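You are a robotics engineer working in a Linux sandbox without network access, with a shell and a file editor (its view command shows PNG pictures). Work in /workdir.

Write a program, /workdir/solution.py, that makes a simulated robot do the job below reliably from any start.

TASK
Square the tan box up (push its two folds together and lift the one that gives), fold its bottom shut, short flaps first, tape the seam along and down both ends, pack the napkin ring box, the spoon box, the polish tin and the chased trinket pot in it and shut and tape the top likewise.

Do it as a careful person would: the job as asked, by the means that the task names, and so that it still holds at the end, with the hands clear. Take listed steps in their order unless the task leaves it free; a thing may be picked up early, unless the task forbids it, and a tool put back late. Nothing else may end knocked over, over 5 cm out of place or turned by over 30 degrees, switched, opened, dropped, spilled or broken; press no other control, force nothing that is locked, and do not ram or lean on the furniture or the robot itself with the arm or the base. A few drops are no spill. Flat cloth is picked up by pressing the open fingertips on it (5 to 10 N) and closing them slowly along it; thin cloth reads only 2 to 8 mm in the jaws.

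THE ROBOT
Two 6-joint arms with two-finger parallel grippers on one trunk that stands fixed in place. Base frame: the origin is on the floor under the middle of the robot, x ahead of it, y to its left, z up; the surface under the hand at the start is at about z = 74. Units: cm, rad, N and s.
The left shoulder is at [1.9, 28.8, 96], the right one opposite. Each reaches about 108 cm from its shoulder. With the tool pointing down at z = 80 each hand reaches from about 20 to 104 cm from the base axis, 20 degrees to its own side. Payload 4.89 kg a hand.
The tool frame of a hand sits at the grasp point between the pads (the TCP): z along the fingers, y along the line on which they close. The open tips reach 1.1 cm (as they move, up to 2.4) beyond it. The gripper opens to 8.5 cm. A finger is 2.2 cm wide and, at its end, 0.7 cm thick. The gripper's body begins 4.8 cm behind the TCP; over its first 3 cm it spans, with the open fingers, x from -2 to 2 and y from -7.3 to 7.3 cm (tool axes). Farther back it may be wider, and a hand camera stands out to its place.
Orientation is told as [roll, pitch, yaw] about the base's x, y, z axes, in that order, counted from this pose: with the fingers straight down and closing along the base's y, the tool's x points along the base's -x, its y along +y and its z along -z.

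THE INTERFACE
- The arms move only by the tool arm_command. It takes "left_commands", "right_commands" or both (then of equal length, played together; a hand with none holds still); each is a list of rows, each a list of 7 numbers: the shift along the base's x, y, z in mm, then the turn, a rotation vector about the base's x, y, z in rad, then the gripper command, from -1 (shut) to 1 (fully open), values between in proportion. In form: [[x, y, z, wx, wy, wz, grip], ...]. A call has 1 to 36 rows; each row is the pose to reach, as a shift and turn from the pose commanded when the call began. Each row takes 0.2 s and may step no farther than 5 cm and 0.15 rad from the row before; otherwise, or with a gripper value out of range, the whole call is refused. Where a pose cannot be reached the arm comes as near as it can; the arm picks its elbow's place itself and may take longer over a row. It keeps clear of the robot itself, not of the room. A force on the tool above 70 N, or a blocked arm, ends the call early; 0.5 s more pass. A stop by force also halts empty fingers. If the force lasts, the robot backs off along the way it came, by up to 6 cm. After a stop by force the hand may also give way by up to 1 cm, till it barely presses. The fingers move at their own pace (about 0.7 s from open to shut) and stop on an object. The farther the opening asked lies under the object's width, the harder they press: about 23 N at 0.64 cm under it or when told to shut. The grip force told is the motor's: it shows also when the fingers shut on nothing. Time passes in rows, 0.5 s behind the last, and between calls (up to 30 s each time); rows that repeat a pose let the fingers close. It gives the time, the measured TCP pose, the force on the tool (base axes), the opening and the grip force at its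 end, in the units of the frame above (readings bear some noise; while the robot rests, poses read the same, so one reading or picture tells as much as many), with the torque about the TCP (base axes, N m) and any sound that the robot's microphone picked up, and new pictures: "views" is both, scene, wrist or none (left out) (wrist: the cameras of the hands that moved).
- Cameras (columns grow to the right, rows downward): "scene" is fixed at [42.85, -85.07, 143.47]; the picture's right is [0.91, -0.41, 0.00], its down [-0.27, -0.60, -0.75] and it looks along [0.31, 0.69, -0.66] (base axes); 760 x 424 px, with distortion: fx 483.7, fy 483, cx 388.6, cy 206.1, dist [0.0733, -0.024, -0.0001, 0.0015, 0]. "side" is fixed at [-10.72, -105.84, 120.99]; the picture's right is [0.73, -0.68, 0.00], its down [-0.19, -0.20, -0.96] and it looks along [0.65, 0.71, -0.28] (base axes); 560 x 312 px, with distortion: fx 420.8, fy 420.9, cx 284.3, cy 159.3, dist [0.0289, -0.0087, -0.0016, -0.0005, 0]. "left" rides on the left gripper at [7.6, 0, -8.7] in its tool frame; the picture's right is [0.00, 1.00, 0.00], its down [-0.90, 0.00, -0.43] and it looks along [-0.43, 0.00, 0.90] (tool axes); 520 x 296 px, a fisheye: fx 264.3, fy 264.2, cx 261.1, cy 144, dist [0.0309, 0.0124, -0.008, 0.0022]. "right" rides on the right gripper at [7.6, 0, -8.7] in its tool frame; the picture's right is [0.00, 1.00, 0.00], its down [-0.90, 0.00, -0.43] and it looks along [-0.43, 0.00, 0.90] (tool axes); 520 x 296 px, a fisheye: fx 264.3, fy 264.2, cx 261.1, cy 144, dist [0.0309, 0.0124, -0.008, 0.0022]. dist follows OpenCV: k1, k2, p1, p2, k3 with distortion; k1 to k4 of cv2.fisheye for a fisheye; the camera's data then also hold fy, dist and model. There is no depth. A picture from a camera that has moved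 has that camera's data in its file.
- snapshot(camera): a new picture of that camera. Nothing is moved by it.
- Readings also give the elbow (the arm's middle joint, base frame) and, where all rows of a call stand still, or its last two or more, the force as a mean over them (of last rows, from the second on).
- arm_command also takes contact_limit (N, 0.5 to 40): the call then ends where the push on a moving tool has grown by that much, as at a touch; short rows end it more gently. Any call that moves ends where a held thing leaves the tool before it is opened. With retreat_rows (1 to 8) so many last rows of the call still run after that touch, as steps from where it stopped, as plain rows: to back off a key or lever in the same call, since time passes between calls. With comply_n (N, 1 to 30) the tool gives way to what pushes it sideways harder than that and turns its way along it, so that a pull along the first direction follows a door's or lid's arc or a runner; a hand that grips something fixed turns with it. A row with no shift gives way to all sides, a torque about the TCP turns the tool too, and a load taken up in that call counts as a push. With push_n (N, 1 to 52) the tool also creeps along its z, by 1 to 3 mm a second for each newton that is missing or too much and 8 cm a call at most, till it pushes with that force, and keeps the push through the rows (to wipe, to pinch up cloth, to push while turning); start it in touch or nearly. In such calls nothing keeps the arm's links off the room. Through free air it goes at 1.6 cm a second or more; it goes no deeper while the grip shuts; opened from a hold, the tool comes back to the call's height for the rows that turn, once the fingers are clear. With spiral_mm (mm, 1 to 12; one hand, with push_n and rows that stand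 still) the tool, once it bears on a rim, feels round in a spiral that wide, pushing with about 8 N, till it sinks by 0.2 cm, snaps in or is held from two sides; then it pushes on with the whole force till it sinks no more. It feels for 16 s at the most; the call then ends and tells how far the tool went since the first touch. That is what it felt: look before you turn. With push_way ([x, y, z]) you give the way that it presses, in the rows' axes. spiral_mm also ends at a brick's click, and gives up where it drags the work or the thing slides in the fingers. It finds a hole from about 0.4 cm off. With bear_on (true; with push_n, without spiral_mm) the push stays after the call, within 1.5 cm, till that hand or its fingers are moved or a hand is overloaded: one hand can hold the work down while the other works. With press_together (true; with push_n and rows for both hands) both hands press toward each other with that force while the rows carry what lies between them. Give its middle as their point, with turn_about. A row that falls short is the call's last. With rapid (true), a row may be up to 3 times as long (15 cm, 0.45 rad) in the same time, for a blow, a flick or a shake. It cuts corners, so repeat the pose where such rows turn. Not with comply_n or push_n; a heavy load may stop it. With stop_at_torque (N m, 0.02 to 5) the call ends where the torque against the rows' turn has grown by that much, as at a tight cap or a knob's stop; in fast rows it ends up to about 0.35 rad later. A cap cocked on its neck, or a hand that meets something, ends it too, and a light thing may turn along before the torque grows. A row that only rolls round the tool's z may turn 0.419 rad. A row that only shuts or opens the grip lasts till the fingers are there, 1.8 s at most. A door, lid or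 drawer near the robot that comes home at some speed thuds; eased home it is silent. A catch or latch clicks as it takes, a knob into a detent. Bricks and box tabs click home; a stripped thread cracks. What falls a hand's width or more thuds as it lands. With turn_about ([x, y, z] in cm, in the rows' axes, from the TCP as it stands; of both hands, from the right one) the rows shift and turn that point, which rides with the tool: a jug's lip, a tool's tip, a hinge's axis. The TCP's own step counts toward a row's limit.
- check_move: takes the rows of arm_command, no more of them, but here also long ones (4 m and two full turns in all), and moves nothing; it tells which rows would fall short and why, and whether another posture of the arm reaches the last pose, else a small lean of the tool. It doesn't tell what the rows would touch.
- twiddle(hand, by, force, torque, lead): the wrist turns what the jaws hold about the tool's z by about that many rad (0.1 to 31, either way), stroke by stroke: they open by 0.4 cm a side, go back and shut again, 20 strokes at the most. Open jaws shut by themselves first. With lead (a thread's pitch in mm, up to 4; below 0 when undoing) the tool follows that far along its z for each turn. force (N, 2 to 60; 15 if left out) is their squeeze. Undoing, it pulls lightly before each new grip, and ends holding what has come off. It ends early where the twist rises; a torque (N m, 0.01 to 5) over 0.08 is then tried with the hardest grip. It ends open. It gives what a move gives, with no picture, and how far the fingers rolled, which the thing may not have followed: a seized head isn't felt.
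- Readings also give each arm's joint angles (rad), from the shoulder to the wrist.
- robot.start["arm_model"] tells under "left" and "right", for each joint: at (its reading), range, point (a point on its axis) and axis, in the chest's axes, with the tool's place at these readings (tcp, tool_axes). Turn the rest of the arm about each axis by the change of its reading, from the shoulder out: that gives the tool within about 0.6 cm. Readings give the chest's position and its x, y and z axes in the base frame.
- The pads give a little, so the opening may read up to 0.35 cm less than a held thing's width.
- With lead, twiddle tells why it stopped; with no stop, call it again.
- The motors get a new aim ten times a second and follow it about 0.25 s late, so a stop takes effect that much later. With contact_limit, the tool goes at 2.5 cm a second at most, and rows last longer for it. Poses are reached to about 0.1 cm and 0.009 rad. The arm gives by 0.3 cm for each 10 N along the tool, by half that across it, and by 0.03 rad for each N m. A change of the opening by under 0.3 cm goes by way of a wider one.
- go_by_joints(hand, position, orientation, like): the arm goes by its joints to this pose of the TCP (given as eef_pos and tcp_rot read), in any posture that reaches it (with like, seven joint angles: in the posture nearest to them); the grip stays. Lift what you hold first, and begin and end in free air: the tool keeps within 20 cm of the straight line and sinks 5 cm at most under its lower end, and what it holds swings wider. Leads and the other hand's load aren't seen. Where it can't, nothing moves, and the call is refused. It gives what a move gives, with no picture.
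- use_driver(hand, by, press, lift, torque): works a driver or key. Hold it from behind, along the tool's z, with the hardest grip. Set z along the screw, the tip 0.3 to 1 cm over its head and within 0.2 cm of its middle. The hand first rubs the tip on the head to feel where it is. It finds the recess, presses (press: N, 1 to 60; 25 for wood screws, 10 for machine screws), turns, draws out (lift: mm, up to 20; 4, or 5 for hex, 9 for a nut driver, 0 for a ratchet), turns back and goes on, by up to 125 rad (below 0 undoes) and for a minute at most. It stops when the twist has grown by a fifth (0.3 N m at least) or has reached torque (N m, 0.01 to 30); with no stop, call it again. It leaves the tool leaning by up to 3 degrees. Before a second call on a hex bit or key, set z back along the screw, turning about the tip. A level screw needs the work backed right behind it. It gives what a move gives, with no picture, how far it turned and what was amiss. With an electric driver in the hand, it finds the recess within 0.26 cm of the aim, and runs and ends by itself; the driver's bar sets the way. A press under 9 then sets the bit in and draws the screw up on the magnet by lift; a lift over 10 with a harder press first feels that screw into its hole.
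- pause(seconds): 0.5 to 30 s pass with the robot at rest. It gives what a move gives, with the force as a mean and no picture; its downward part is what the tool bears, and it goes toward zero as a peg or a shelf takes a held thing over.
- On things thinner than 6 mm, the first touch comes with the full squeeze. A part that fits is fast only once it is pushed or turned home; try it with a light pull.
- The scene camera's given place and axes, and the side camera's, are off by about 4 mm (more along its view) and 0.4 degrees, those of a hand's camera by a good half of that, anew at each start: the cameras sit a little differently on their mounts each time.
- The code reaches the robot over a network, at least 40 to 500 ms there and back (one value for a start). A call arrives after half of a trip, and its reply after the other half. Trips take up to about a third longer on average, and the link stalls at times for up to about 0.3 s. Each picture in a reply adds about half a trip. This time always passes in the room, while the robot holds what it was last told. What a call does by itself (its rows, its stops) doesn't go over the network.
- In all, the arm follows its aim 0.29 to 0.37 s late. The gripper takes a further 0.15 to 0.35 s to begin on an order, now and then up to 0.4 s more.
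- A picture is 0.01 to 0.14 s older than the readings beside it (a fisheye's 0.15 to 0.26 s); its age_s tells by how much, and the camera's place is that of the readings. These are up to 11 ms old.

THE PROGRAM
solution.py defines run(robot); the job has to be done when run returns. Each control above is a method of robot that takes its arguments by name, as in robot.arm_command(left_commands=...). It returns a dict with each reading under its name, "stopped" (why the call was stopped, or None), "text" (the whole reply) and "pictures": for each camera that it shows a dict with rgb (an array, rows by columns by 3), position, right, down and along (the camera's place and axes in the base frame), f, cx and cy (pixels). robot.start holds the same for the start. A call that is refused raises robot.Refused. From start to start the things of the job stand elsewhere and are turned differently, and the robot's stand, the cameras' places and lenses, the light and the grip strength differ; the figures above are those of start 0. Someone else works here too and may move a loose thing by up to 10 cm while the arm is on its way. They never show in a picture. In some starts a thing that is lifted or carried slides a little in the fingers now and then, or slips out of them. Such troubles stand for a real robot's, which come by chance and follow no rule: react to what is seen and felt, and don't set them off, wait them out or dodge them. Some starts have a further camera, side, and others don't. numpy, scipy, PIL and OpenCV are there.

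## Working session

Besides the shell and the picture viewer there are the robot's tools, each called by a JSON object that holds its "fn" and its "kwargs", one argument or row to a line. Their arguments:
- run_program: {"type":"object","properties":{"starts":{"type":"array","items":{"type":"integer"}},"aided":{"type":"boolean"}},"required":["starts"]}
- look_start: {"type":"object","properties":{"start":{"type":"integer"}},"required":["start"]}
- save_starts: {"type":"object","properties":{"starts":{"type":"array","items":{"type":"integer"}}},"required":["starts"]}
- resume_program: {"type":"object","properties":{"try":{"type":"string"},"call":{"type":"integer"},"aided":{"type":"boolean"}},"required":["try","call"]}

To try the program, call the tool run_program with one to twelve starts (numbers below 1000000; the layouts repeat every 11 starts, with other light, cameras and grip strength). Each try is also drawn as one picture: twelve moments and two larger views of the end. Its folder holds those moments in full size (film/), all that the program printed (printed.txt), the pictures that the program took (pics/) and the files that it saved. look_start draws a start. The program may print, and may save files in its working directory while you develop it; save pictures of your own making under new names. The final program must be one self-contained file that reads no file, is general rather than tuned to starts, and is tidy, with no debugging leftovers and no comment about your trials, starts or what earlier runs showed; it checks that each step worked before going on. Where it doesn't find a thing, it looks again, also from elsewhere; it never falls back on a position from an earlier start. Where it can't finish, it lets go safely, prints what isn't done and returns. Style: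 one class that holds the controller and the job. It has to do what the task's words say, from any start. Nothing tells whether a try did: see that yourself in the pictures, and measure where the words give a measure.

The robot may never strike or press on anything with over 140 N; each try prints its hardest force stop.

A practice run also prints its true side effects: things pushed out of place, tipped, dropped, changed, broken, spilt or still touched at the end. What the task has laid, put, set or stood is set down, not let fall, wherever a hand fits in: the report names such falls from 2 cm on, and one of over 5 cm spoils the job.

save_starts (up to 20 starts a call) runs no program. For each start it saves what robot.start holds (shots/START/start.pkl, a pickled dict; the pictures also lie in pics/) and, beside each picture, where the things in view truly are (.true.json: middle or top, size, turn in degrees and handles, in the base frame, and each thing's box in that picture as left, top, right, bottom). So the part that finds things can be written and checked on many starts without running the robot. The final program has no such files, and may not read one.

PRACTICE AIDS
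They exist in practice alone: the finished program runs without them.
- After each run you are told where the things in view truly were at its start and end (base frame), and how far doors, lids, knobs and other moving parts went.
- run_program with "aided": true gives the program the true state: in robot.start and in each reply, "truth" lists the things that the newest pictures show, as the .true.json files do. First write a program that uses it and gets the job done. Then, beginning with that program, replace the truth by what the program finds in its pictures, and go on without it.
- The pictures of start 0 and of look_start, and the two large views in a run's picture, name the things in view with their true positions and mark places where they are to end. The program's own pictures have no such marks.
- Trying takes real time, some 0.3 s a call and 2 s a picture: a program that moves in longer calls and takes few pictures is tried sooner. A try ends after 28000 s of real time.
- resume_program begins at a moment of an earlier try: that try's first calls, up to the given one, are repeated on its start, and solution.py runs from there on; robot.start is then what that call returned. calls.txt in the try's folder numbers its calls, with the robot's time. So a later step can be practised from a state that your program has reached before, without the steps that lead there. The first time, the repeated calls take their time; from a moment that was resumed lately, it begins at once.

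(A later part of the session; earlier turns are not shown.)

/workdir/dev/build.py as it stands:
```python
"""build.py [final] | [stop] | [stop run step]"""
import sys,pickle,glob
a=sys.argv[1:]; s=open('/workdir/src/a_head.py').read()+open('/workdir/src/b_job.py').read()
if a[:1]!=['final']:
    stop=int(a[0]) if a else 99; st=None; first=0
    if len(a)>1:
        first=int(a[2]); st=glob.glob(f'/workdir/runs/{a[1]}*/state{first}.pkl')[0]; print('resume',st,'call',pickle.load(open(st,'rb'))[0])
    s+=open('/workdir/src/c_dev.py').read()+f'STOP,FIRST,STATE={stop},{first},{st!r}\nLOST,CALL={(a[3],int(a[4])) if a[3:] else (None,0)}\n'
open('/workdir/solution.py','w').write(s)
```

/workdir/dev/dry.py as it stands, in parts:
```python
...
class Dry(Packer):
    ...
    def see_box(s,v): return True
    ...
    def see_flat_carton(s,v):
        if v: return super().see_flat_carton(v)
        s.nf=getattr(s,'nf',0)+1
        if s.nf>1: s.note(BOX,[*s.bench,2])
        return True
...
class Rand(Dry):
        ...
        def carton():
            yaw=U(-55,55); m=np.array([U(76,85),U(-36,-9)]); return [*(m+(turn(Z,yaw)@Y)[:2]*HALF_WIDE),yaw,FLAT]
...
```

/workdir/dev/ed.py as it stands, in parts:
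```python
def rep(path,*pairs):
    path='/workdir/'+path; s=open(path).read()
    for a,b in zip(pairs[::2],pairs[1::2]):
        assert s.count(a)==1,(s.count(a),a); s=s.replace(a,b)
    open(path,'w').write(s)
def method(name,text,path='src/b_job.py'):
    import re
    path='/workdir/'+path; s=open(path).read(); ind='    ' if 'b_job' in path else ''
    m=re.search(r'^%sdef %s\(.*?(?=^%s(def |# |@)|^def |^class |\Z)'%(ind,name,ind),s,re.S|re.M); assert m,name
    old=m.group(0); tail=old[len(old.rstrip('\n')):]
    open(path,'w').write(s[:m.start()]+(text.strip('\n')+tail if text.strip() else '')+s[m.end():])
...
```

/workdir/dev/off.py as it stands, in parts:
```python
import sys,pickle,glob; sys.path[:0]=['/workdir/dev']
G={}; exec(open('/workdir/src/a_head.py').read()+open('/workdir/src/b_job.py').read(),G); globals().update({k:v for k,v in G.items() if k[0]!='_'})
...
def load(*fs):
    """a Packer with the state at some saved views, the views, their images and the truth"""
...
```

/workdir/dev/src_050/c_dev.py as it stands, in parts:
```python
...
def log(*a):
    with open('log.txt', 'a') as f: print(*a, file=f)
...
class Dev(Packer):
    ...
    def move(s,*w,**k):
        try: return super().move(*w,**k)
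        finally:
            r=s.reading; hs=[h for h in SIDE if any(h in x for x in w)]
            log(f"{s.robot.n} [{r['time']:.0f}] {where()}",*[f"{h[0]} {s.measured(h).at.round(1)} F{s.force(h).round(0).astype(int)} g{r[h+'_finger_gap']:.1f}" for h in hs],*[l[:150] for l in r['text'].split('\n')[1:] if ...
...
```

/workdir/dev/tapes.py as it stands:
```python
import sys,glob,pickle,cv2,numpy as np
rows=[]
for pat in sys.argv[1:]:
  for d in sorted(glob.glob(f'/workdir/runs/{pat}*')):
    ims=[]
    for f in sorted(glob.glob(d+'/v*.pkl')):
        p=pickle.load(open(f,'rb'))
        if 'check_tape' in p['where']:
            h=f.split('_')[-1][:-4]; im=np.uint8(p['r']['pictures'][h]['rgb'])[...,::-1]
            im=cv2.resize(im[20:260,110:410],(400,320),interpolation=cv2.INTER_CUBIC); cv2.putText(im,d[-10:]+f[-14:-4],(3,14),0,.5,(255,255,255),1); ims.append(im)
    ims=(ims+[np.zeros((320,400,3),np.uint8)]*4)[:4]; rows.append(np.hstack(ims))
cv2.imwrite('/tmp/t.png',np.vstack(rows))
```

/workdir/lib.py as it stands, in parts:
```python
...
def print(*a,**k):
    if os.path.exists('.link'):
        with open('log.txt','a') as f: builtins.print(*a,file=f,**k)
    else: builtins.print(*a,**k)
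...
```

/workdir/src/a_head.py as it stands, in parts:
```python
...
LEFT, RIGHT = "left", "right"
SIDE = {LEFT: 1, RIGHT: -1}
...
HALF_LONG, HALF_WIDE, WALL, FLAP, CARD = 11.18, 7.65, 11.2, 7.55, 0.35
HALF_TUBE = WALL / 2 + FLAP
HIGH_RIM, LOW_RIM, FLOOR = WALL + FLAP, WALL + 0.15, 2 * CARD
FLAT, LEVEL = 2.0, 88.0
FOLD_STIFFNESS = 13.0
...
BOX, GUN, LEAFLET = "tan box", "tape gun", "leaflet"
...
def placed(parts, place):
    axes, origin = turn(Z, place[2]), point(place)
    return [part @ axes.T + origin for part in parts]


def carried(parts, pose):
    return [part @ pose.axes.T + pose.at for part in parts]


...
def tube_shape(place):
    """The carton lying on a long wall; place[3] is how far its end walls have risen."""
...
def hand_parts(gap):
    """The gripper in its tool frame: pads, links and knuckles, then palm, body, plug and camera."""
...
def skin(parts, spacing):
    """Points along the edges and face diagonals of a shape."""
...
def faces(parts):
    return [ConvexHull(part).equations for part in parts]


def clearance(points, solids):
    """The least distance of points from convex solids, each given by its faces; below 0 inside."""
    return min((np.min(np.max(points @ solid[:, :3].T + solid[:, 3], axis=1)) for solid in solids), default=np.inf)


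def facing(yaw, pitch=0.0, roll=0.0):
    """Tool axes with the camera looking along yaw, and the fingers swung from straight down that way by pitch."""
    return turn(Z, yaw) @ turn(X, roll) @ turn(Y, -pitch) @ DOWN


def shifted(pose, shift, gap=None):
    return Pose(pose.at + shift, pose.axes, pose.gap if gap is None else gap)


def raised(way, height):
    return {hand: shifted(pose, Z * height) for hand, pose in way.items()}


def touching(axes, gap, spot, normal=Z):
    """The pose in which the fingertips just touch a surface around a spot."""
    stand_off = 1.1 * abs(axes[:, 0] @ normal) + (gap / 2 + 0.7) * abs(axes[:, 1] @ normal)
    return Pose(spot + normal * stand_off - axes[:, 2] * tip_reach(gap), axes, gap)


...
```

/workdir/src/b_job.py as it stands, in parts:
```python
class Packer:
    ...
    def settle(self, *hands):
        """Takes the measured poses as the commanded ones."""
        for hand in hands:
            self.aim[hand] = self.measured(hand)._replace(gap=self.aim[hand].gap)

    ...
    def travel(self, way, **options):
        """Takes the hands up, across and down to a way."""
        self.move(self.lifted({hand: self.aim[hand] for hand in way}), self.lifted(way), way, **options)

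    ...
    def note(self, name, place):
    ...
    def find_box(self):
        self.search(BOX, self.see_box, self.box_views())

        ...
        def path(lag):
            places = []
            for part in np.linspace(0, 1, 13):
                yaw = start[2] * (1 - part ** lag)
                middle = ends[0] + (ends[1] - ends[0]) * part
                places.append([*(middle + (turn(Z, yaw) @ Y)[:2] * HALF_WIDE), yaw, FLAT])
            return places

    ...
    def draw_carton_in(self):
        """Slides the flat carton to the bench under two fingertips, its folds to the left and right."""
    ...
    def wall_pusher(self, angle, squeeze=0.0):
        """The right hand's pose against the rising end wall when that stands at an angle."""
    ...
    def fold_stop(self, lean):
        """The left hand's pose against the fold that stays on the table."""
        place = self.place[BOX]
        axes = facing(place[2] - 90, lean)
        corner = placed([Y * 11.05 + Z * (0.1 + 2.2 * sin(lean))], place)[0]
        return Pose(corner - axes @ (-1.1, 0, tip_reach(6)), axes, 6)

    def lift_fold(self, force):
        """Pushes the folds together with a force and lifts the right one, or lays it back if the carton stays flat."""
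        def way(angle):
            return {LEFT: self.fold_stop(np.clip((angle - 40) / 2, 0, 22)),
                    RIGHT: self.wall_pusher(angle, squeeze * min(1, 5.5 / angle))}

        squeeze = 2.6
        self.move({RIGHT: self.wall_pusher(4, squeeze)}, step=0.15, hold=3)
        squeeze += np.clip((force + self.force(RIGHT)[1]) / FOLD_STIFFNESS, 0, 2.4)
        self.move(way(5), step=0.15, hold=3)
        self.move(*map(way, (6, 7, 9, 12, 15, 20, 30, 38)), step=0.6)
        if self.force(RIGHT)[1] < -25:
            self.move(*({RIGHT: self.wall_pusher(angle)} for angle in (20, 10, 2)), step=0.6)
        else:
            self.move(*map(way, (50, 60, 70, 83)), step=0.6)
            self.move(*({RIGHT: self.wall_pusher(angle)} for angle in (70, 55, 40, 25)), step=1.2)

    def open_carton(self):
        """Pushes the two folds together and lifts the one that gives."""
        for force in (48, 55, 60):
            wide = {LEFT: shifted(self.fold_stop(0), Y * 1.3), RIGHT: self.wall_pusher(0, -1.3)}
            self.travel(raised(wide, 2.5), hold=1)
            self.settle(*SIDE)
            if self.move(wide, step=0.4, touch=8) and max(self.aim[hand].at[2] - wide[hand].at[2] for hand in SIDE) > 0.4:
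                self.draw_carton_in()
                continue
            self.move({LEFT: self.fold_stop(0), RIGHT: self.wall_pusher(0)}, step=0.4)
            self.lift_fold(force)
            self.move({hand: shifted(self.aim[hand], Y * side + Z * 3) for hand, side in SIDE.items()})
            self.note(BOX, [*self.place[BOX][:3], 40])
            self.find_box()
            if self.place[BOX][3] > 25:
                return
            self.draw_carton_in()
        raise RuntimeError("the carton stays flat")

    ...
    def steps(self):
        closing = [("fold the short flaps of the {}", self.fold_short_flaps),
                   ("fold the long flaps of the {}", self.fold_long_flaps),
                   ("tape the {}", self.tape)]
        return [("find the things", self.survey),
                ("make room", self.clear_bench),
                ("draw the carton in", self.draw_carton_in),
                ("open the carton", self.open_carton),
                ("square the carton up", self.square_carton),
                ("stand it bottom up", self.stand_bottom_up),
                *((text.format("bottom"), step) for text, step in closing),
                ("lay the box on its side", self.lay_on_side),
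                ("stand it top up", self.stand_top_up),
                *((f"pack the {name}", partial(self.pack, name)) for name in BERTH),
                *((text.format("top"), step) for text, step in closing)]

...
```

```bash
cd /workdir && cp -r src dev/src_052 && cat dev/off.py && cat src/c_dev.py && cat > /tmp/e.py <<'EOF'
import sys; sys.path.insert(0,'/workdir/dev')
from ed import *
rep(A,'FLAT, LEVEL = 2.0, 88.0','FLAT, AJAR, LEVEL = 2.0, 15.0, 88.0')
method('lift_fold','''
    def lift_fold(self, force):
        """Pushes the folds together with a force and lifts the right one, or lays it back if the carton stays flat."""
        def way(angle):
            return {LEFT: self.fold_stop(np.clip((angle - 40) / 2, 0, 22)),
                    RIGHT: self.wall_pusher(angle, squeeze * min(1, 5.5 / angle))}

        def resists():
            return self.force(RIGHT)[1] < -24

        squeeze = 2.6
        self.move({RIGHT: self.wall_pusher(4, squeeze)}, step=0.15, hold=3)
        if resists():
            squeeze += np.clip((force + self.force(RIGHT)[1]) / FOLD_STIFFNESS, 0, 2.4)
        self.move(way(5), step=0.15, hold=3)
        self.move(*map(way, (6, 7, 9, 12, 15, 20, 30, 38)), step=0.6)
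        if resists():
            self.move(*({RIGHT: self.wall_pusher(angle)} for angle in (20, 10, 2)), step=0.6)
        else:
            self.move(*map(way, (50, 60, 70, 83)), step=0.6, hold=5)
            self.move(*({RIGHT: self.wall_pusher(angle)} for angle in (70, 55, 40, 25)), step=1.2)
''')
method('open_carton','''
    def push_folds(self, force):
        """Sets a hand down beside each fold, unless one lands on the card, and tries to open the carton."""
        wide = {LEFT: shifted(self.fold_stop(0), Y * 1.3), RIGHT: self.wall_pusher(0, -1.3)}
        self.travel(raised(wide, 2.5), hold=1)
        self.settle(*SIDE)
        if self.move(wide, step=0.4, touch=8) and max(self.aim[hand].at[2] - wide[hand].at[2] for hand in SIDE) > 0.4:
            return
        self.move({LEFT: self.fold_stop(0), RIGHT: self.wall_pusher(0)}, step=0.4)
        self.note(BOX, [*self.place[BOX][:3], 2 * AJAR])
        self.lift_fold(force)
        self.move({hand: shifted(self.aim[hand], Y * side + Z * 3) for hand, side in SIDE.items()})
        self.find_box()

    def open_carton(self):
        """Pushes the two folds together, harder each time, and lifts the one that gives."""
        for force in (48, 55, 60):
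            if self.place[BOX][3] < AJAR:
                self.draw_carton_in()
                self.push_folds(force)
        if self.place[BOX][3] < AJAR:
            raise RuntimeError("the carton stays flat")
''')
rep(B,'''                ("draw the carton in", self.draw_carton_in),
''','')
EOF
python3 /tmp/e.py && python3 dev/build.py && grep -n "open_carton/find_box" -A2 runs/052_start55/log.txt | head -4 | cut -c1-150; ls runs/052_start55 | head -30
```

```text
import sys,pickle,glob; sys.path[:0]=['/workdir/dev']
G={}; exec(open('/workdir/src/a_head.py').read()+open('/workdir/src/b_job.py').read(),G); globals().update({k:v for k,v in G.items() if k[0]!='_'})
np.set_printoptions(precision=2,suppress=True,linewidth=200)
def load(*fs):
    """a Packer with the state at some saved views, the views, their images and the truth"""
    j=Packer.__new__(Packer); j.wood={}; j.place={}; j.shape={}; V=[]; I=[]; T={}; P={}
    j.measured=lambda h:P[h]
    for f in fs:
        f=glob.glob('/workdir/runs/'+f+'*.pkl')[0]; d=pickle.load(open(f,'rb')); h=f[:-4].split('_')[-1]
        j.robot=type('R',(),{'snapshot':staticmethod(lambda camera:d['r'])}); P[h]=Pose(*d['pose']); j.wood[h]=d['wood']; j.rim=d['rim']; j.packed=d['packed']
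        V.append(j.view(h)); I.append(np.uint8(straightened(d['r']['pictures'][h])[0][...,::-1]).copy()); T.update({t['name']:t for t in d['r'].get('truth') or []})
    for n,p in d['place'].items(): j.note(n,np.r_[p,0][:4] if n==GUN else p)
    j.lost=set(); st=pickle.load(open(sorted(glob.glob(f[:f.rindex('/')]+'/state*.pkl'))[-1],'rb'))[1]; j.table,j.bench=st['table'],st['bench']
    return j,V,I,T
def draw(im,v,parts,col=(0,255,255)): cv2.drawContours(im,cv2.findContours(outline(v,parts),cv2.RETR_LIST,cv2.CHAIN_APPROX_NONE)[0],-1,col,1)


# ---- dev ----
import os, sys, pickle, time, traceback, inspect
np.set_printoptions(precision=2, suppress=True, linewidth=250)
def log(*a):
    with open('log.txt', 'a') as f: print(*a, file=f)
def where():
    return '/'.join(f.function for f in inspect.stack(0)[::-1] if f.function not in ('run','attempt','<module>','<lambda>','<listcomp>','move','view','where','look','go','_run_code','_run_module_as_main','search','match','note','call'))
class Spy:
    def __init__(s, robot): s.r=robot; s.start=robot.start; s.Refused=robot.Refused; s.n=CALL0; s.T={}
    def __getattr__(s, name):
        def call(**k):
            s.last=getattr(s.r,name)(**k); s.n+=1; return s.last
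        return call
class Dev(Packer):
    def __init__(s, robot):
        super().__init__(Spy(robot)); s.pics={}
    def move(s,*w,**k):
        try: return super().move(*w,**k)
        finally:
            r=s.reading; hs=[h for h in SIDE if any(h in x for x in w)]
            log(f"{s.robot.n} [{r['time']:.0f}] {where()}",*[f"{h[0]} {s.measured(h).at.round(1)} F{s.force(h).round(0).astype(int)} g{r[h+'_finger_gap']:.1f}" for h in hs],*[l[:150] for l in r['text'].split('\n')[1:] if not l.startswith(('left_','right_','chest','left joints','right joints','hardest press'))])
    def view(s,h):
        v=super().view(h); r=s.robot.last; n=f'v{s.robot.n:03d}_{h}'
        s.robot.T={t['name']:t for t in r.get('truth') or []}
        pickle.dump(dict(r=r,where=where(),pose=tuple(s.measured(h)),wood=s.wood[h],place=dict(s.place),rim=s.rim,packed=list(s.packed)),open(n+'.pkl','wb'))
        s.pics=dict(list(s.pics.items())[-2:])
        s.pics[id(v.free)]=(n,np.uint8(straightened(r['pictures'][h])[0][...,::-1]).copy(),v); cv2.imwrite(n+'.png',s.pics[id(v.free)][1])
        return v
    def draw(s,proofs,parts,ok=True):
        for v,_ in proofs:
            n,im,_=s.pics[id(v.free)]; cv2.drawContours(im,cv2.findContours(outline(v,parts),cv2.RETR_LIST,cv2.CHAIN_APPROX_NONE)[0],-1,(0,255,255) if ok else (0,0,255),1); cv2.imwrite(n+'.png',im)
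    def match(s,name,proofs,shape,guesses,steps,least=.55):
        p=fit(proofs,shape,guesses,steps); c=contrast(proofs,shape(p)); s.draw(proofs,shape(p),c>least)
        T=s.robot.T; t=T.get('blue '+name if name==GUN else name); tr=''
        if t and name!=BOX: tr=f"TRUE {(t['handles'][0] if name==GUN else t['centre'])} {t['yaw']} {t['tilt']}"
        if name==BOX and T:
            W={k.split()[2] if k!=BOX else 'front':np.array(v['centre']) for k,v in T.items() if k==BOX or k.endswith('wall')}
            mid=[(W[a]+W[b])/2 for a,b in(('front','back'),('left','right')) if a in W and b in W]
            tr=f"TRUE {mid[0] if mid and s.rim else W.get('front',W)} {t and t['yaw']+90} "+' '.join(k[8:].replace(' flap','').replace(' bottom','B').replace(' top','T').replace(' wall','W')+'=%g'%v['now'] for k,v in sorted(T.items()) if 'now' in v and abs(v['now'])>.5 and 'back wall' not in k)
        log(f'   SEE {name} {p} c={c:.2f}',tr)
        if c>least: s.note(name,p); s.lost.discard(name)
        return c>least
    def see_grip(s,g):
        ok=super().see_grip(g); g=s.grip; pose=s.measured(RIGHT); axes=pose.axes@facing(180,-g[3]).T; v=list(s.pics.values())[-1][2]
        s.draw([(v,0)],[(q-g[:3])@axes.T+pose.at for q in gun_blue()]); t=s.robot.T.get('blue tape gun')
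        log('   GRIP',g,*([axes.T@(np.array(x)-pose.at)+(g[0],0,.4) for x in (t['handles'][0],t['centre'])] if t else []),ok); return ok
    def steps(s):
        def go(i,text,f):
            st={k:v for k,v in s.__dict__.items() if k not in('robot','reading','pics')}; st['aim']={h:tuple(p) for h,p in s.aim.items()}
            if not os.path.exists(f'state{i}.pkl'): pickle.dump((s.robot.n,st),open(f'state{i}.pkl','wb'))
            log(f'=== step {i} {text} (call {s.robot.n}) {time.strftime("%H:%M:%S")}')
            try: f()
            except RuntimeError as e: log('!!! TROUBLE',e); raise
        S=super().steps()
        return [(t,partial(go,i,t,f if i<STOP else lambda:0)) for i,(t,f) in enumerate(S)][FIRST:STOP+1]
def run(robot):
    global CALL0
    CALL0=0
    if STATE: CALL0,st=pickle.load(open(STATE,'rb'))
    d=Dev(robot)
    if STATE: d.__dict__.update(st); d.aim={h:Pose(*p) for h,p in d.aim.items()}; d.gun_home=np.r_[d.gun_home,0][:4]; d.note(GUN,np.r_[d.place[GUN],0][:4])
    if LOST:
        d.aim={h:d.measured(h) for h in SIDE}; d.lost={LOST}; d.robot.n=CALL; d.back_off(); d.take_stock()
    d.run()
74:68 [162] open_carton/find_box/travel l [ 60.4  11.  117.4] F[0 0 0] g8.5 r [ 60.5 -25.4 117.2] F[0 0 1] g8.5
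75-   SEE tan box [73.22 -7.44  1.49 24.75] c=0.97 
76-71 [166] open_carton/draw_carton_in/find_flat_carton/travel l [ 51.9  15.7 119. ] F[0 0 0] g8.5 r [ 51.8 -42.  119.2] F[ 0 -1  0] g8.5
--
calls.txt
film
film.png
log.txt
pics
printed.txt
solution.py
state0.pkl
state1.pkl
state10.pkl
state11.pkl
state12.pkl
state13.pkl
state14.pkl
state15.pkl
state16.pkl
state17.pkl
state2.pkl
state3.pkl
state4.pkl
state5.pkl
state6.pkl
state7.pkl
state8.pkl
state9.pkl
v002_left.pkl
v002_left.png
v003_right.pkl
v003_right.png
v005_left.pkl
```

```bash
cd /workdir && cat > /tmp/t1.py <<'EOF'
from off import *
import re
for s in (45,47,50,52,55):
    L=open(f'/workdir/runs/052_start{s}/log.txt').read().split('\n')
    a=[int(l.split()[0]) for l in L if 'find_flat_carton/travel' in l and 'open_carton' not in l][-1]
    b=[int(l.split()[0]) for l in L if 'open_carton/find_box/travel' in l][0]
    for n in (a,b):
        j,V,I,T=load(f'052_start{s}/v{n+1:03d}',f'052_start{s}/v{n+2:03d}')
        p=j.place[BOX].copy()
        if n==a: j.see_flat_carton(V); p=j.place[BOX].copy()
        for d in ((0,0,0),(4,-5,8)):
            j.note(BOX,[*(p[:3]+d),30]); ok=j.see_box(V); print(s,n,p,d,ok,j.place[BOX])
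for ang in (15,18,20,24,28):
    place=[73,-7,0,ang]
    pin = touching(facing(place[2], 42), 0, placed([X * (1.8 - HALF_TUBE) - Y * 2 + Z * CARD], place)[0])
    print(ang,[round(clearance(carried([skin(hand_parts(0),.5)],p)[0],faces(tube_shape(place)[1:])),2) for p in (pin,shifted(pin,Z*1.0),shifted(pin,Z*2-X*4),shifted(pin,Z*6-X*4))])
EOF
cd dev && python3 /tmp/t1.py 2>&1 || PYTHONPATH=/workdir/dev python3 /tmp/t1.py
```

```text
Traceback (most recent call last):
  File "/tmp/t1.py", line 1, in <module>
    from off import *
ModuleNotFoundError: No module named 'off'Traceback (most recent call last):
  File "/tmp/t1.py", line 1, in <module>
    from off import *
  File "/workdir/dev/off.py", line 2, in <module>
    G={}; exec(open('/workdir/src/a_head.py').read()+open('/workdir/src/b_job.py').read(),G); globals().update({k:v for k,v in G.items() if k[0]!='_'})
          ~~~~^^^^^^^^^^^^^^^^^^^^^^^^^^^^^^^^^^^^^^^^^^^^^^^^^^^^^^^^^^^^^^^^^^^^^^^^^^^^^^
  File "<string>", line 11, in <module>
ModuleNotFoundError: No module named 'cv2'
```

```bash
cd /workdir && cp /tmp/t1.py dev/t1.py && python3 dev/t1.py
```

```text
45 43 [74.72 -7.33 -1.93  2.  ] (0, 0, 0) True [74.7  -7.47 -2.05  0.93]
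45 43 [74.72 -7.33 -1.93  2.  ] (4, -5, 8) True [74.72 -7.42 -1.83  1.6 ]
45 55 [74.72 -7.33 -1.93 40.  ] (0, 0, 0) True [75.04 -7.57 -1.73 29.  ]
45 55 [74.72 -7.33 -1.93 40.  ] (4, -5, 8) True [75.06 -7.5  -1.7  29.21]
47 33 [74.1  -6.57 -0.83  2.  ] (0, 0, 0) True [74.27 -6.84  0.1  -0.74]
47 33 [74.1  -6.57 -0.83  2.  ] (4, -5, 8) True [74.3  -6.71 -0.06  0.51]
47 45 [74.1  -6.57 -0.83 40.  ] (0, 0, 0) True [74.52 -6.89 -0.41 27.72]
47 45 [74.1  -6.57 -0.83 40.  ] (4, -5, 8) True [74.53 -6.8  -0.33 27.95]
50 46 [73.47 -3.06  2.8   2.  ] (0, 0, 0) True [73.56 -3.17  3.21 -0.63]
50 46 [73.47 -3.06  2.8   2.  ] (4, -5, 8) True [73.55 -3.18  3.22 -0.72]
50 58 [73.47 -3.06  2.8  40.  ] (0, 0, 0) True [73.51 -2.89  3.44 29.9 ]
50 58 [73.47 -3.06  2.8  40.  ] (4, -5, 8) True [73.53 -2.87  3.29 30.06]
52 83 [74.15 -8.34 -0.03  2.  ] (0, 0, 0) True [74.22 -8.31  0.21  1.39]
52 83 [74.15 -8.34 -0.03  2.  ] (4, -5, 8) True [74.2  -8.36  0.3   1.47]
52 95 [74.15 -8.34 -0.03 40.  ] (0, 0, 0) True [74.57 -8.23 -0.14 30.17]
52 95 [74.15 -8.34 -0.03 40.  ] (4, -5, 8) True [74.53 -8.18 -0.33 30.31]
55 56 [73.04 -7.31 -0.51  2.  ] (0, 0, 0) True [73.41 -7.44  0.29 -2.01]
55 56 [73.04 -7.31 -0.51  2.  ] (4, -5, 8) True [73.19 -7.19  0.16 -1.18]
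55 68 [73.04 -7.31 -0.51 40.  ] (0, 0, 0) True [73.31 -7.45  0.85 25.13]
55 68 [73.04 -7.31 -0.51 40.  ] (4, -5, 8) True [73.3  -7.44  0.82 25.09]
15 [np.float64(-0.12), np.float64(-0.17), np.float64(1.38), np.float64(2.36)]
18 [np.float64(-0.14), np.float64(-0.09), np.float64(1.38), np.float64(2.04)]
20 [np.float64(-0.15), np.float64(-0.16), np.float64(1.38), np.float64(1.71)]
24 [np.float64(-0.16), np.float64(-0.15), np.float64(1.55), np.float64(1.38)]
28 [np.float64(-0.1), np.float64(-0.14), np.float64(2.02), np.float64(1.38)]
```

```bash
cd /workdir && rm dev/t1.py && grep -n "draw_carton_in\|open_carton\|steps" dev/dry.py dev/sum.py dev/inj.py dev/tapes.py | cut -c1-220; timeout 500 python3 dev/dry.py 0 3 2>&1 | tail -8 | cut -c1-250; python3 dev/build.py; df -h /workdir | tail -1
```

```text
dev/sum.py:6:    steps=[(int(m[1]),int(m[2])) for l in L if (m:=re.match(r'=== step (\d+).*call (\d+)',l))]
dev/sum.py:17:            if max(F,default=0)>(45 if 'open_carton' in l else 33) or re.search('heard|leant|short by|blocked|left the tool',t) or 'stopped' in t and 'set_down' not in t: out.append(re.sub(r'the force on th
dev/sum.py:18:    print(d[14:],'steps',' '.join(f'{a}:{c-b}' for (a,b),(_,c) in zip(steps,steps[1:]+[(0,int(last))])))
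  park napkin ring box [66. -5. 69.] -> [64. 20. 69.] (180, 0, 0, 0) 0.2s
The box is packed, and taped at the bottom and the top.
  time 850
start 3
  park spoon box [ 92.  17. -82.] -> [ 92.  28. -82.] (0, 0, 0, 0) 0.2s
  park polish tin [69. 10.  0.] -> [70. 30.  0.] (345, 0, 0, 0) 0.2s
The box is packed, and taped at the bottom and the top.
  time 817
/dev/vda        252G  6.0G   76G   8% /
```

{"fn": "run_program", "kwargs": {
  "starts": [56,57,58,59,60,61,62,63,64,65,66]
}}

```text
start 56: the program ran to its end; ended at 963 s after 381 calls; force stops 0; side effects: none; picture: runs/053_start56/film.png
truly, at the start (base frame, cm): tan box middle [83.5, -14.6, 74.2], turned -118.0 degrees; napkin ring box middle [99.3, 14.8, 76.2], turned -109.0 degrees; tan box inside top [79.1, -12.3, 81.8], turned -118.0 degrees; spoon box middle [87.9, 10.0, 75.3], turned 91.0 degrees; polish tin middle [73.2, 10.1, 75.5], turned -179.0 degrees; chased trinket pot middle [69.4, 23.0, 75.9], turned -63.0 degrees; tan box back bottom flap middle [68.2, -23.4, 75.1], turned to 0.0 degrees (shut 90.0, open 0.0); tan box right bottom flap middle [66.8, -26.7, 74.4], turned to -0.0 degrees (shut 90.0, open 0.0); tan box back wall middle [76.4, -27.8, 75.1], turned to 178.0 degrees (shut 90.0, open 0.0); tan box right wall middle [74.8, -31.0, 74.4], turned to 2.0 degrees (shut 90.0, open 0.0); tan box front bottom flap middle [75.2, -10.2, 74.2], turned to 0.0 degrees (shut 90.0, open 0.0); tan box left bottom flap middle [77.2, -7.3, 74.8], turned to 0.0 degrees (shut 90.0, open 0.0); tan box back top flap middle [84.7, -32.3, 75.1], turned to 0.0 degrees (shut 90.0, open 0.0); tan box right top flap middle [82.7, -35.2, 74.4], turned to -0.0 degrees (shut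 90.0, open 0.0); tan box left wall middle [85.2, -11.5, 74.8], turned to 2.0 degrees (shut 90.0, open 0.0); tan box front top flap middle [91.8, -19.0, 74.2], turned to 0.0 degrees (shut 90.0, open 0.0)
truly, at the end (base frame, cm): tan box middle [78.2, -5.3, 79.7], turned -37.0 degrees; napkin ring box middle [70.5, -13.7, 76.9], turned -36.0 degrees; tan box inside top [73.6, -11.5, 74.8], turned -37.0 degrees; spoon box middle [77.2, -10.6, 76.0], turned 142.0 degrees; polish tin middle [68.6, -5.3, 76.2], turned -36.0 degrees; chased trinket pot middle [78.1, -19.0, 76.6], turned -103.0 degrees; tan box left top flap middle [67.8, -7.1, 84.9], turned to 90.0 degrees (shut 90.0, open 0.0); tan box right top flap middle [79.6, -15.9, 84.9], turned to 90.0 degrees (shut 90.0, open 0.0); tan box left wall middle [64.7, -4.9, 79.7], turned to 89.1 degrees (shut 90.0, open 0.0); tan box front top flap middle [75.9, -8.4, 85.3], turned to 90.3 degrees (shut 90.0, open 0.0); tan box back top flap middle [71.5, -14.7, 85.3], turned to 90.2 degrees (shut 90.0, open 0.0); tan box right wall middle [82.7, -18.2, 79.7], turned to 89.1 degrees (shut 90.0, open 0.0); tan box back wall middle [69.2, -17.8, 79.7], turned to 90.9 degrees (shut 90.0, open 0.0); tan box left bottom flap middle [67.8, -7.1, 74.5], turned to 89.7 degrees (shut 90.0, open 0.0); tan box right bottom flap middle [79.6, -15.9, 74.5], turned to 89.7 degrees (shut 90.0, open 0.0); tan box front bottom flap middle [75.9, -8.4, 74.2], turned to 90.0 degrees (shut 90.0, open 0.0)
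truly, parts that move: tan box back bottom flap turns from 90 (shut) to 0 (open) degrees: 0 at the start, 0 to 90.5 on the way, 90 at the end; tan box right bottom flap turns from 90 (shut) to 0 (open) degrees: -0 at the start, -0 to 153 on the way, 89.7 at the end; tan box back wall turns from 90 (shut) to 0 (open) degrees: 178 at the start, 45 to 178 on the way, 90.9 at the end; tan box right wall turns from 90 (shut) to 0 (open) degrees: 2 at the start, 2 to 135 on the way, 89.1 at the end; tan box front bottom flap turns from 90 (shut) to 0 (open) degrees: 0 at the start, -0.1 to 90.6 on the way, 90 at the end; tan box left bottom flap turns from 90 (shut) to 0 (open) degrees: 0 at the start, 0 to 161.3 on the way, 89.7 at the end; tan box back top flap turns from 90 (shut) to 0 (open) degrees: 0 at the start, -0.1 to 90.3 on the way, 90.2 at the end; tan box right top flap turns from 90 (shut) to 0 (open) degrees: -0 at the start, -0 to 146.6 on the way, 90 at the end
Trying again, because the tape gun slipped out of the fingers.
The box is packed, and taped at the bottom and the top.

start 57: the program ran to its end; ended at 871 s after 364 calls; force stops 0; side effects: none; picture: runs/053_start57/film.png
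truly, at the start (base frame, cm): tan box middle [76.2, -15.9, 74.2], turned -63.0 degrees; napkin ring box middle [97.4, 17.2, 76.2], turned -14.0 degrees; tan box inside top [71.8, -18.2, 81.8], turned -63.0 degrees; spoon box middle [77.5, 10.2, 75.3], turned 76.0 degrees; polish tin middle [80.0, 22.8, 75.5], turned -150.0 degrees; chased trinket pot middle [64.7, 12.9, 75.9], turned 100.0 degrees; tan box back bottom flap middle [74.8, -33.5, 75.1], turned to 0.0 degrees (shut 90.0, open 0.0); tan box right bottom flap middle [76.8, -36.5, 74.4], turned to -0.0 degrees (shut 90.0, open 0.0); tan box front bottom flap middle [67.9, -20.2, 74.2], turned to 0.0 degrees (shut 90.0, open 0.0); tan box left bottom flap middle [66.6, -16.9, 74.8], turned to 0.0 degrees (shut 90.0, open 0.0); tan box back wall middle [83.1, -29.2, 75.1], turned to 178.0 degrees (shut 90.0, open 0.0); tan box left wall middle [74.6, -12.8, 74.8], turned to 2.0 degrees (shut 90.0, open 0.0); blue tape gun middle [83.6, -48.0, 76.9], turned 3.0 degrees; tan box back top flap middle [91.5, -24.9, 75.1], turned to 0.0 degrees (shut 90.0, open 0.0); tan box right top flap middle [92.7, -28.2, 74.4], turned to -0.0 degrees (shut 90.0, open 0.0); tan box front top flap middle [84.6, -11.6, 74.2], turned to 0.0 degrees (shut 90.0, open 0.0)
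truly, at the end (base frame, cm): tan box middle [77.6, -5.7, 79.7], turned -37.0 degrees; napkin ring box middle [70.6, -13.5, 76.9], turned -36.0 degrees; tan box inside top [73.0, -11.8, 74.8], turned -37.0 degrees; spoon box middle [76.1, -9.2, 76.0], turned -40.0 degrees; polish tin middle [68.0, -4.9, 76.2], turned -7.0 degrees; chased trinket pot middle [77.1, -18.6, 76.6], turned 76.0 degrees; tan box left top flap middle [66.8, -7.2, 84.9], turned to 90.0 degrees (shut 90.0, open 0.0); tan box right top flap middle [78.7, -15.9, 84.9], turned to 90.0 degrees (shut 90.0, open 0.0); tan box left wall middle [63.9, -4.8, 79.7], turned to 92.2 degrees (shut 90.0, open 0.0); tan box back top flap middle [70.2, -14.5, 85.3], turned to 90.2 degrees (shut 90.0, open 0.0); tan box front top flap middle [75.3, -8.7, 85.3], turned to 90.3 degrees (shut 90.0, open 0.0); tan box right wall middle [81.6, -18.4, 79.7], turned to 92.2 degrees (shut 90.0, open 0.0); tan box back wall middle [67.8, -17.5, 79.7], turned to 87.8 degrees (shut 90.0, open 0.0); blue tape gun middle [83.8, -48.9, 76.9], turned 2.0 degrees; tan box left bottom flap middle [66.8, -7.2, 74.5], turned to 89.7 degrees (shut 90.0, open 0.0); tan box right bottom flap middle [78.7, -15.9, 74.5], turned to 89.7 degrees (shut 90.0, open 0.0)
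truly, parts that move: tan box back bottom flap turns from 90 (shut) to 0 (open) degrees: 0 at the start, 0 to 90.4 on the way, 90 at the end; tan box right bottom flap turns from 90 (shut) to 0 (open) degrees: -0 at the start, -0 to 167.5 on the way, 89.7 at the end; tan box front bottom flap turns from 90 (shut) to 0 (open) degrees: 0 at the start, -0.1 to 90.6 on the way, 90 at the end; tan box left bottom flap turns from 90 (shut) to 0 (open) degrees: 0 at the start, 0 to 149.5 on the way, 89.7 at the end; tan box back wall turns from 90 (shut) to 0 (open) degrees: 178 at the start, 45 to 178 on the way, 87.8 at the end; tan box left wall turns from 90 (shut) to 0 (open) degrees: 2 at the start, 2 to 135 on the way, 92.2 at the end; tan box back top flap turns from 90 (shut) to 0 (open) degrees: 0 at the start, -0.4 to 90.3 on the way, 90.2 at the end; tan box right top flap turns from 90 (shut) to 0 (open) degrees: -0 at the start, -0 to 146.5 on the way, 90 at the end
The box is packed, and taped at the bottom and the top.

start 58: the program ran to its end; ended at 890 s after 343 calls; force stops 0; side effects: none; picture: runs/053_start58/film.png
truly, at the start (base frame, cm): napkin ring box middle [81.2, 19.5, 76.2], turned 54.0 degrees; tan box inside top [83.3, -6.5, 81.8], turned -122.0 degrees; spoon box middle [91.8, 17.1, 75.3], turned -88.0 degrees; polish tin middle [68.7, 10.0, 75.5], turned -118.0 degrees; chased trinket pot middle [68.4, 20.8, 75.9], turned -155.0 degrees; tan box right bottom flap middle [70.0, -20.0, 74.4], turned to -0.0 degrees (shut 90.0, open 0.0); tan box back bottom flap middle [71.6, -16.9, 75.1], turned to 0.0 degrees (shut 90.0, open 0.0); tan box right wall middle [77.6, -24.8, 74.4], turned to 2.0 degrees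 (shut 90.0, open 0.0); tan box back wall middle [79.5, -21.9, 75.1], turned to 178.0 degrees (shut 90.0, open 0.0); tan box back top flap middle [87.4, -26.9, 75.1], turned to 0.0 degrees (shut 90.0, open 0.0); tan box front bottom flap middle [79.5, -4.2, 74.2], turned to 0.0 degrees (shut 90.0, open 0.0); tan box left bottom flap middle [81.7, -1.4, 74.8], turned to 0.0 degrees (shut 90.0, open 0.0)
truly, at the end (base frame, cm): tan box middle [78.8, -4.7, 79.7], turned -38.0 degrees; napkin ring box middle [71.5, -12.9, 76.9], turned 143.0 degrees; tan box inside top [74.0, -10.8, 74.8], turned -38.0 degrees; spoon box middle [77.5, -9.3, 76.0], turned -42.0 degrees; polish tin middle [69.1, -4.0, 76.2], turned 28.0 degrees; chased trinket pot middle [78.6, -18.5, 76.6], turned 166.0 degrees; tan box left top flap middle [68.5, -6.3, 84.9], turned to 90.8 degrees (shut 90.0, open 0.0); tan box right top flap middle [80.0, -15.6, 84.9], turned to 90.2 degrees (shut 90.0, open 0.0); tan box left wall middle [65.4, -4.0, 79.7], turned to 87.7 degrees (shut 90.0, open 0.0); tan box front top flap middle [76.4, -7.7, 85.3], turned to 90.3 degrees (shut 90.0, open 0.0); tan box back top flap middle [72.1, -14.1, 85.3], turned to 90.2 degrees (shut 90.0, open 0.0); tan box right wall middle [83.0, -17.8, 79.7], turned to 87.7 degrees (shut 90.0, open 0.0); tan box back wall middle [69.7, -17.2, 79.7], turned to 92.3 degrees (shut 90.0, open 0.0); tan box left bottom flap middle [68.5, -6.3, 74.5], turned to 89.7 degrees (shut 90.0, open 0.0); blue tape gun middle [88.6, -49.8, 76.9], turned 35.0 degrees; tan box right bottom flap middle [80.0, -15.6, 74.5], turned to 89.7 degrees (shut 90.0, open 0.0)
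truly, parts that move: tan box right bottom flap turns from 90 (shut) to 0 (open) degrees: -0 at the start, -0 to 152.3 on the way, 89.7 at the end; tan box back bottom flap turns from 90 (shut) to 0 (open) degrees: 0 at the start, -0.2 to 90.4 on the way, 90 at the end; tan box right wall turns from 90 (shut) to 0 (open) degrees: 2 at the start, 2 to 135 on the way, 87.7 at the end; tan box back wall turns from 90 (shut) to 0 (open) degrees: 178 at the start, 45 to 178 on the way, 92.3 at the end; tan box back top flap turns from 90 (shut) to 0 (open) degrees: 0 at the start, 0 to 90.3 on the way, 90.2 at the end; tan box front bottom flap turns from 90 (shut) to 0 (open) degrees: 0 at the start, -0.2 to 90.5 on the way, 90 at the end; tan box left bottom flap turns from 90 (shut) to 0 (open) degrees: 0 at the start, 0 to 161.1 on the way, 89.7 at the end; tan box left wall turns from 90 (shut) to 0 (open) degrees: 2 at the start, 2 to 135 on the way, 87.7 at the end
The box is packed, and taped at the bottom and the top.

start 59: the program ran to its end; ended at 887 s after 346 calls; force stops 0; side effects: none; picture: runs/053_start59/film.png
truly, at the start (base frame, cm): tan box middle [82.6, -3.9, 74.2], turned -107.0 degrees; napkin ring box middle [77.7, 18.2, 76.2], turned -89.0 degrees; tan box inside top [77.9, -2.5, 81.8], turned -107.0 degrees; spoon box middle [65.4, 17.3, 75.3], turned 19.0 degrees; polish tin middle [65.0, 3.7, 75.5], turned -10.0 degrees; chased trinket pot middle [71.6, 30.6, 75.9], turned 97.0 degrees; tan box right bottom flap middle [68.6, -19.0, 74.4], turned to -0.0 degrees (shut 90.0, open 0.0); tan box back bottom flap middle [69.3, -15.5, 75.1], turned to 0.0 degrees (shut 90.0, open 0.0); tan box right wall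 middle [77.2, -21.7, 74.4], turned to 2.0 degrees (shut 90.0, open 0.0); tan box back wall middle [78.3, -18.3, 75.1], turned to 178.0 degrees (shut 90.0, open 0.0); tan box right top flap middle [85.8, -24.3, 74.4], turned to -0.0 degrees (shut 90.0, open 0.0); tan box back top flap middle [87.2, -21.0, 75.1], turned to 0.0 degrees (shut 90.0, open 0.0); tan box front bottom flap middle [73.7, -1.2, 74.2], turned to 0.0 degrees (shut 90.0, open 0.0); blue tape gun middle [81.8, -51.8, 76.9], turned 16.0 degrees; tan box left bottom flap middle [75.1, 2.0, 74.8], turned to 0.0 degrees (shut 90.0, open 0.0); tan box left wall middle [83.7, -0.6, 74.8], turned to 2.0 degrees (shut 90.0, open 0.0)
truly, at the end (base frame, cm): tan box middle [77.7, -4.8, 79.7], turned -38.0 degrees; napkin ring box middle [70.4, -13.2, 76.9], turned 142.0 degrees; tan box inside top [73.0, -10.9, 74.8], turned -38.0 degrees; spoon box middle [76.6, -10.0, 76.0], turned -38.0 degrees; polish tin middle [68.6, -4.5, 76.2], turned 150.0 degrees; chased trinket pot middle [77.4, -17.8, 76.6], turned 61.0 degrees; tan box left top flap middle [67.3, -6.4, 84.9], turned to 90.8 degrees (shut 90.0, open 0.0); tan box right top flap middle [78.9, -15.6, 84.9], turned to 90.3 degrees (shut 90.0, open 0.0); tan box left wall middle [64.2, -4.2, 79.7], turned to 89.0 degrees (shut 90.0, open 0.0); tan box front top flap middle [75.4, -7.9, 85.3], turned to 90.3 degrees (shut 90.0, open 0.0); tan box back top flap middle [70.8, -14.1, 85.3], turned to 90.2 degrees (shut 90.0, open 0.0); tan box right wall middle [81.9, -17.9, 79.7], turned to 89.0 degrees (shut 90.0, open 0.0); tan box back wall middle [68.5, -17.2, 79.7], turned to 91.0 degrees (shut 90.0, open 0.0); tan box left bottom flap middle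 [67.3, -6.4, 74.5], turned to 89.7 degrees (shut 90.0, open 0.0); blue tape gun middle [81.5, -52.1, 76.9], turned 15.0 degrees; tan box right bottom flap middle [78.9, -15.6, 74.5], turned to 89.7 degrees (shut 90.0, open 0.0)
truly, parts that move: tan box right bottom flap turns from 90 (shut) to 0 (open) degrees: -0 at the start, -0 to 153.9 on the way, 89.7 at the end; tan box back bottom flap turns from 90 (shut) to 0 (open) degrees: 0 at the start, 0 to 90.5 on the way, 90 at the end; tan box right wall turns from 90 (shut) to 0 (open) degrees: 2 at the start, 2 to 135 on the way, 89 at the end; tan box back wall turns from 90 (shut) to 0 (open) degrees: 178 at the start, 45 to 178 on the way, 91 at the end; tan box right top flap turns from 90 (shut) to 0 (open) degrees: -0 at the start, -0 to 146.2 on the way, 90.3 at the end; tan box back top flap turns from 90 (shut) to 0 (open) degrees: 0 at the start, -1.3 to 90.4 on the way, 90.2 at the end; tan box front bottom flap turns from 90 (shut) to 0 (open) degrees: 0 at the start, -0.1 to 90.6 on the way, 90 at the end; tan box left bottom flap turns from 90 (shut) to 0 (open) degrees: 0 at the start, 0 to 160.7 on the way, 89.7 at the end
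The box is packed, and taped at the bottom and the top.

start 60: the program ran to its end; ended at 982 s after 377 calls; force stops 0; side effects: none; picture: runs/053_start60/film.png
truly, at the start (base frame, cm): tan box middle [73.5, -18.4, 74.2], turned -36.0 degrees; napkin ring box middle [94.5, 5.4, 76.2], turned 108.0 degrees; tan box inside top [70.6, -22.4, 81.8], turned -36.0 degrees; spoon box middle [79.8, 11.0, 75.3], turned -86.0 degrees; polish tin middle [61.4, -1.9, 75.5], turned 3.0 degrees; chased trinket pot middle [71.0, 13.1, 75.9], turned 80.0 degrees; tan box front bottom flap middle [68.0, -26.0, 74.2], turned to 0.0 degrees (shut 90.0, open 0.0); tan box left bottom flap middle [65.4, -23.6, 74.8], turned to 0.0 degrees (shut 90.0, open 0.0); tan box back bottom flap middle [80.1, -34.8, 75.1], turned to 0.0 degrees (shut 90.0, open 0.0); tan box right bottom flap middle [83.2, -36.5, 74.4], turned to -0.0 degrees (shut 90.0, open 0.0); blue tape gun middle [86.5, -51.8, 76.9], turned 19.0 degrees; tan box left wall middle [70.7, -16.3, 74.8], turned to 2.0 degrees (shut 90.0, open 0.0); tan box back wall middle [85.7, -27.2, 75.1], turned to 178.0 degrees (shut 90.0, open 0.0); tan box left top flap middle [76.0, -9.0, 74.8], turned to 0.0 degrees (shut 90.0, open 0.0)
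truly, at the end (base frame, cm): tan box middle [78.0, -4.8, 79.7], turned -37.0 degrees; napkin ring box middle [70.8, -12.9, 76.9], turned 143.0 degrees; tan box inside top [73.4, -10.9, 74.8], turned -37.0 degrees; spoon box middle [77.0, -9.4, 76.0], turned -40.0 degrees; polish tin middle [68.5, -4.3, 76.2], turned 148.0 degrees; chased trinket pot middle [77.6, -17.7, 76.6], turned 59.0 degrees; tan box left top flap middle [67.3, -6.5, 84.8], turned to 91.8 degrees (shut 90.0, open 0.0); tan box right top flap middle [79.2, -15.3, 84.9], turned to 90.8 degrees (shut 90.0, open 0.0); tan box left wall middle [64.3, -4.2, 79.7], turned to 90.7 degrees (shut 90.0, open 0.0); tan box back top flap middle [70.9, -13.9, 85.3], turned to 90.3 degrees (shut 90.0, open 0.0); tan box front top flap middle [75.7, -7.9, 85.3], turned to 90.4 degrees (shut 90.0, open 0.0); tan box right wall middle [82.2, -17.6, 79.7], turned to 90.7 degrees (shut 90.0, open 0.0); tan box back wall middle [68.6, -17.0, 79.7], turned to 89.3 degrees (shut 90.0, open 0.0); tan box left bottom flap middle [67.3, -6.5, 74.5], turned to 89.7 degrees (shut 90.0, open 0.0); blue tape gun middle [86.3, -51.7, 76.9], turned 19.0 degrees; tan box right bottom flap middle [79.2, -15.3, 74.5], turned to 89.7 degrees (shut 90.0, open 0.0)
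truly, parts that move: tan box front bottom flap turns from 90 (shut) to 0 (open) degrees: 0 at the start, -0.1 to 90.8 on the way, 90 at the end; tan box left bottom flap turns from 90 (shut) to 0 (open) degrees: 0 at the start, 0 to 151 on the way, 89.7 at the end; tan box back bottom flap turns from 90 (shut) to 0 (open) degrees: 0 at the start, 0 to 90.7 on the way, 90 at the end; tan box right bottom flap turns from 90 (shut) to 0 (open) degrees: -0 at the start, -0 to 166.5 on the way, 89.7 at the end; tan box left wall turns from 90 (shut) to 0 (open) degrees: 2 at the start, 2 to 135 on the way, 90.7 at the end; tan box back wall turns from 90 (shut) to 0 (open) degrees: 178 at the start, 45 to 178 on the way, 89.3 at the end; tan box left top flap turns from 90 (shut) to 0 (open) degrees: 0 at the start, 0 to 152.7 on the way, 91.8 at the end; tan box front top flap turns from 90 (shut) to 0 (open) degrees: 0 at the start, -1.5 to 90.4 on the way, 90.4 at the end
The box is packed, and taped at the bottom and the top.

start 61: the program ran to its end; ended at 958 s after 381 calls; force stops 0; side effects: none; picture: runs/053_start61/film.png
truly, at the start (base frame, cm): tan box middle [79.0, -7.2, 74.2], turned -78.0 degrees; napkin ring box middle [100.4, 13.7, 76.2], turned 139.0 degrees; tan box inside top [74.2, -8.2, 81.8], turned -78.0 degrees; spoon box middle [81.7, 13.2, 75.3], turned -80.0 degrees; polish tin middle [71.9, 16.9, 75.5], turned 34.0 degrees; chased trinket pot middle [63.8, 26.3, 75.9], turned 91.0 degrees; tan box back bottom flap middle [72.9, -23.8, 75.1], turned to 0.0 degrees (shut 90.0, open 0.0); tan box right bottom flap middle [74.0, -27.2, 74.4], turned to -0.0 degrees (shut 90.0, open 0.0); tan box front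 bottom flap middle [69.8, -9.1, 74.2], turned to 0.0 degrees (shut 90.0, open 0.0); tan box back wall middle [82.1, -21.9, 75.1], turned to 178.0 degrees (shut 90.0, open 0.0); tan box left bottom flap middle [69.5, -5.6, 74.8], turned to 0.0 degrees (shut 90.0, open 0.0); blue tape gun middle [81.8, -40.9, 76.9], turned 17.0 degrees; tan box left wall middle [78.3, -3.8, 74.8], turned to 2.0 degrees (shut 90.0, open 0.0); tan box back top flap middle [91.3, -19.9, 75.1], turned to 0.0 degrees (shut 90.0, open 0.0); tan box right top flap middle [91.6, -23.4, 74.4], turned to -0.0 degrees (shut 90.0, open 0.0); tan box front top flap middle [88.2, -5.3, 74.2], turned to 0.0 degrees (shut 90.0, open 0.0)
truly, at the end (base frame, cm): tan box middle [77.5, -0.6, 79.7], turned -38.0 degrees; napkin ring box middle [70.3, -9.8, 76.9], turned 142.0 degrees; tan box inside top [72.8, -6.7, 74.8], turned -38.0 degrees; spoon box middle [77.0, -5.8, 76.0], turned -38.0 degrees; polish tin middle [68.7, -0.6, 76.2], turned 172.0 degrees; chased trinket pot middle [77.4, -13.8, 76.6], turned 55.0 degrees; tan box left top flap middle [67.0, -2.2, 84.9], turned to 90.2 degrees (shut 90.0, open 0.0); tan box right top flap middle [78.6, -11.2, 84.9], turned to 90.1 degrees (shut 90.0, open 0.0); tan box left wall middle [64.0, 0.2, 79.7], turned to 89.8 degrees (shut 90.0, open 0.0); tan box front top flap middle [75.2, -3.6, 85.3], turned to 90.3 degrees (shut 90.0, open 0.0); tan box back top flap middle [70.4, -9.7, 85.3], turned to 90.2 degrees (shut 90.0, open 0.0); tan box right wall middle [81.6, -13.6, 79.7], turned to 89.8 degrees (shut 90.0, open 0.0); blue tape gun middle [81.3, -41.5, 76.9], turned 15.0 degrees; tan box back wall middle [68.1, -12.8, 79.7], turned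 to 90.2 degrees (shut 90.0, open 0.0); tan box left bottom flap middle [67.0, -2.2, 74.5], turned to 89.7 degrees (shut 90.0, open 0.0); tan box front bottom flap middle [75.2, -3.6, 74.2], turned to 90.0 degrees (shut 90.0, open 0.0)
truly, parts that move: tan box back bottom flap turns from 90 (shut) to 0 (open) degrees: 0 at the start, 0 to 90.9 on the way, 90 at the end; tan box right bottom flap turns from 90 (shut) to 0 (open) degrees: -0 at the start, -0 to 152.6 on the way, 89.7 at the end; tan box front bottom flap turns from 90 (shut) to 0 (open) degrees: 0 at the start, -0.1 to 90.9 on the way, 90 at the end; tan box back wall turns from 90 (shut) to 0 (open) degrees: 178 at the start, 45 to 178 on the way, 90.2 at the end; tan box left bottom flap turns from 90 (shut) to 0 (open) degrees: 0 at the start, 0 to 164.5 on the way, 89.7 at the end; tan box left wall turns from 90 (shut) to 0 (open) degrees: 2 at the start, 2 to 135 on the way, 89.8 at the end; tan box back top flap turns from 90 (shut) to 0 (open) degrees: 0 at the start, 0 to 90.3 on the way, 90.2 at the end; tan box right top flap turns from 90 (shut) to 0 (open) degrees: -0 at the start, -0 to 146.4 on the way, 90.1 at the end
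Trying again, because the tape gun slipped out of the fingers.
The box is packed, and taped at the bottom and the top.

start 62: the program ran to its end; ended at 831 s after 338 calls; force stops 0; side effects: none; picture: runs/053_start62/film.png
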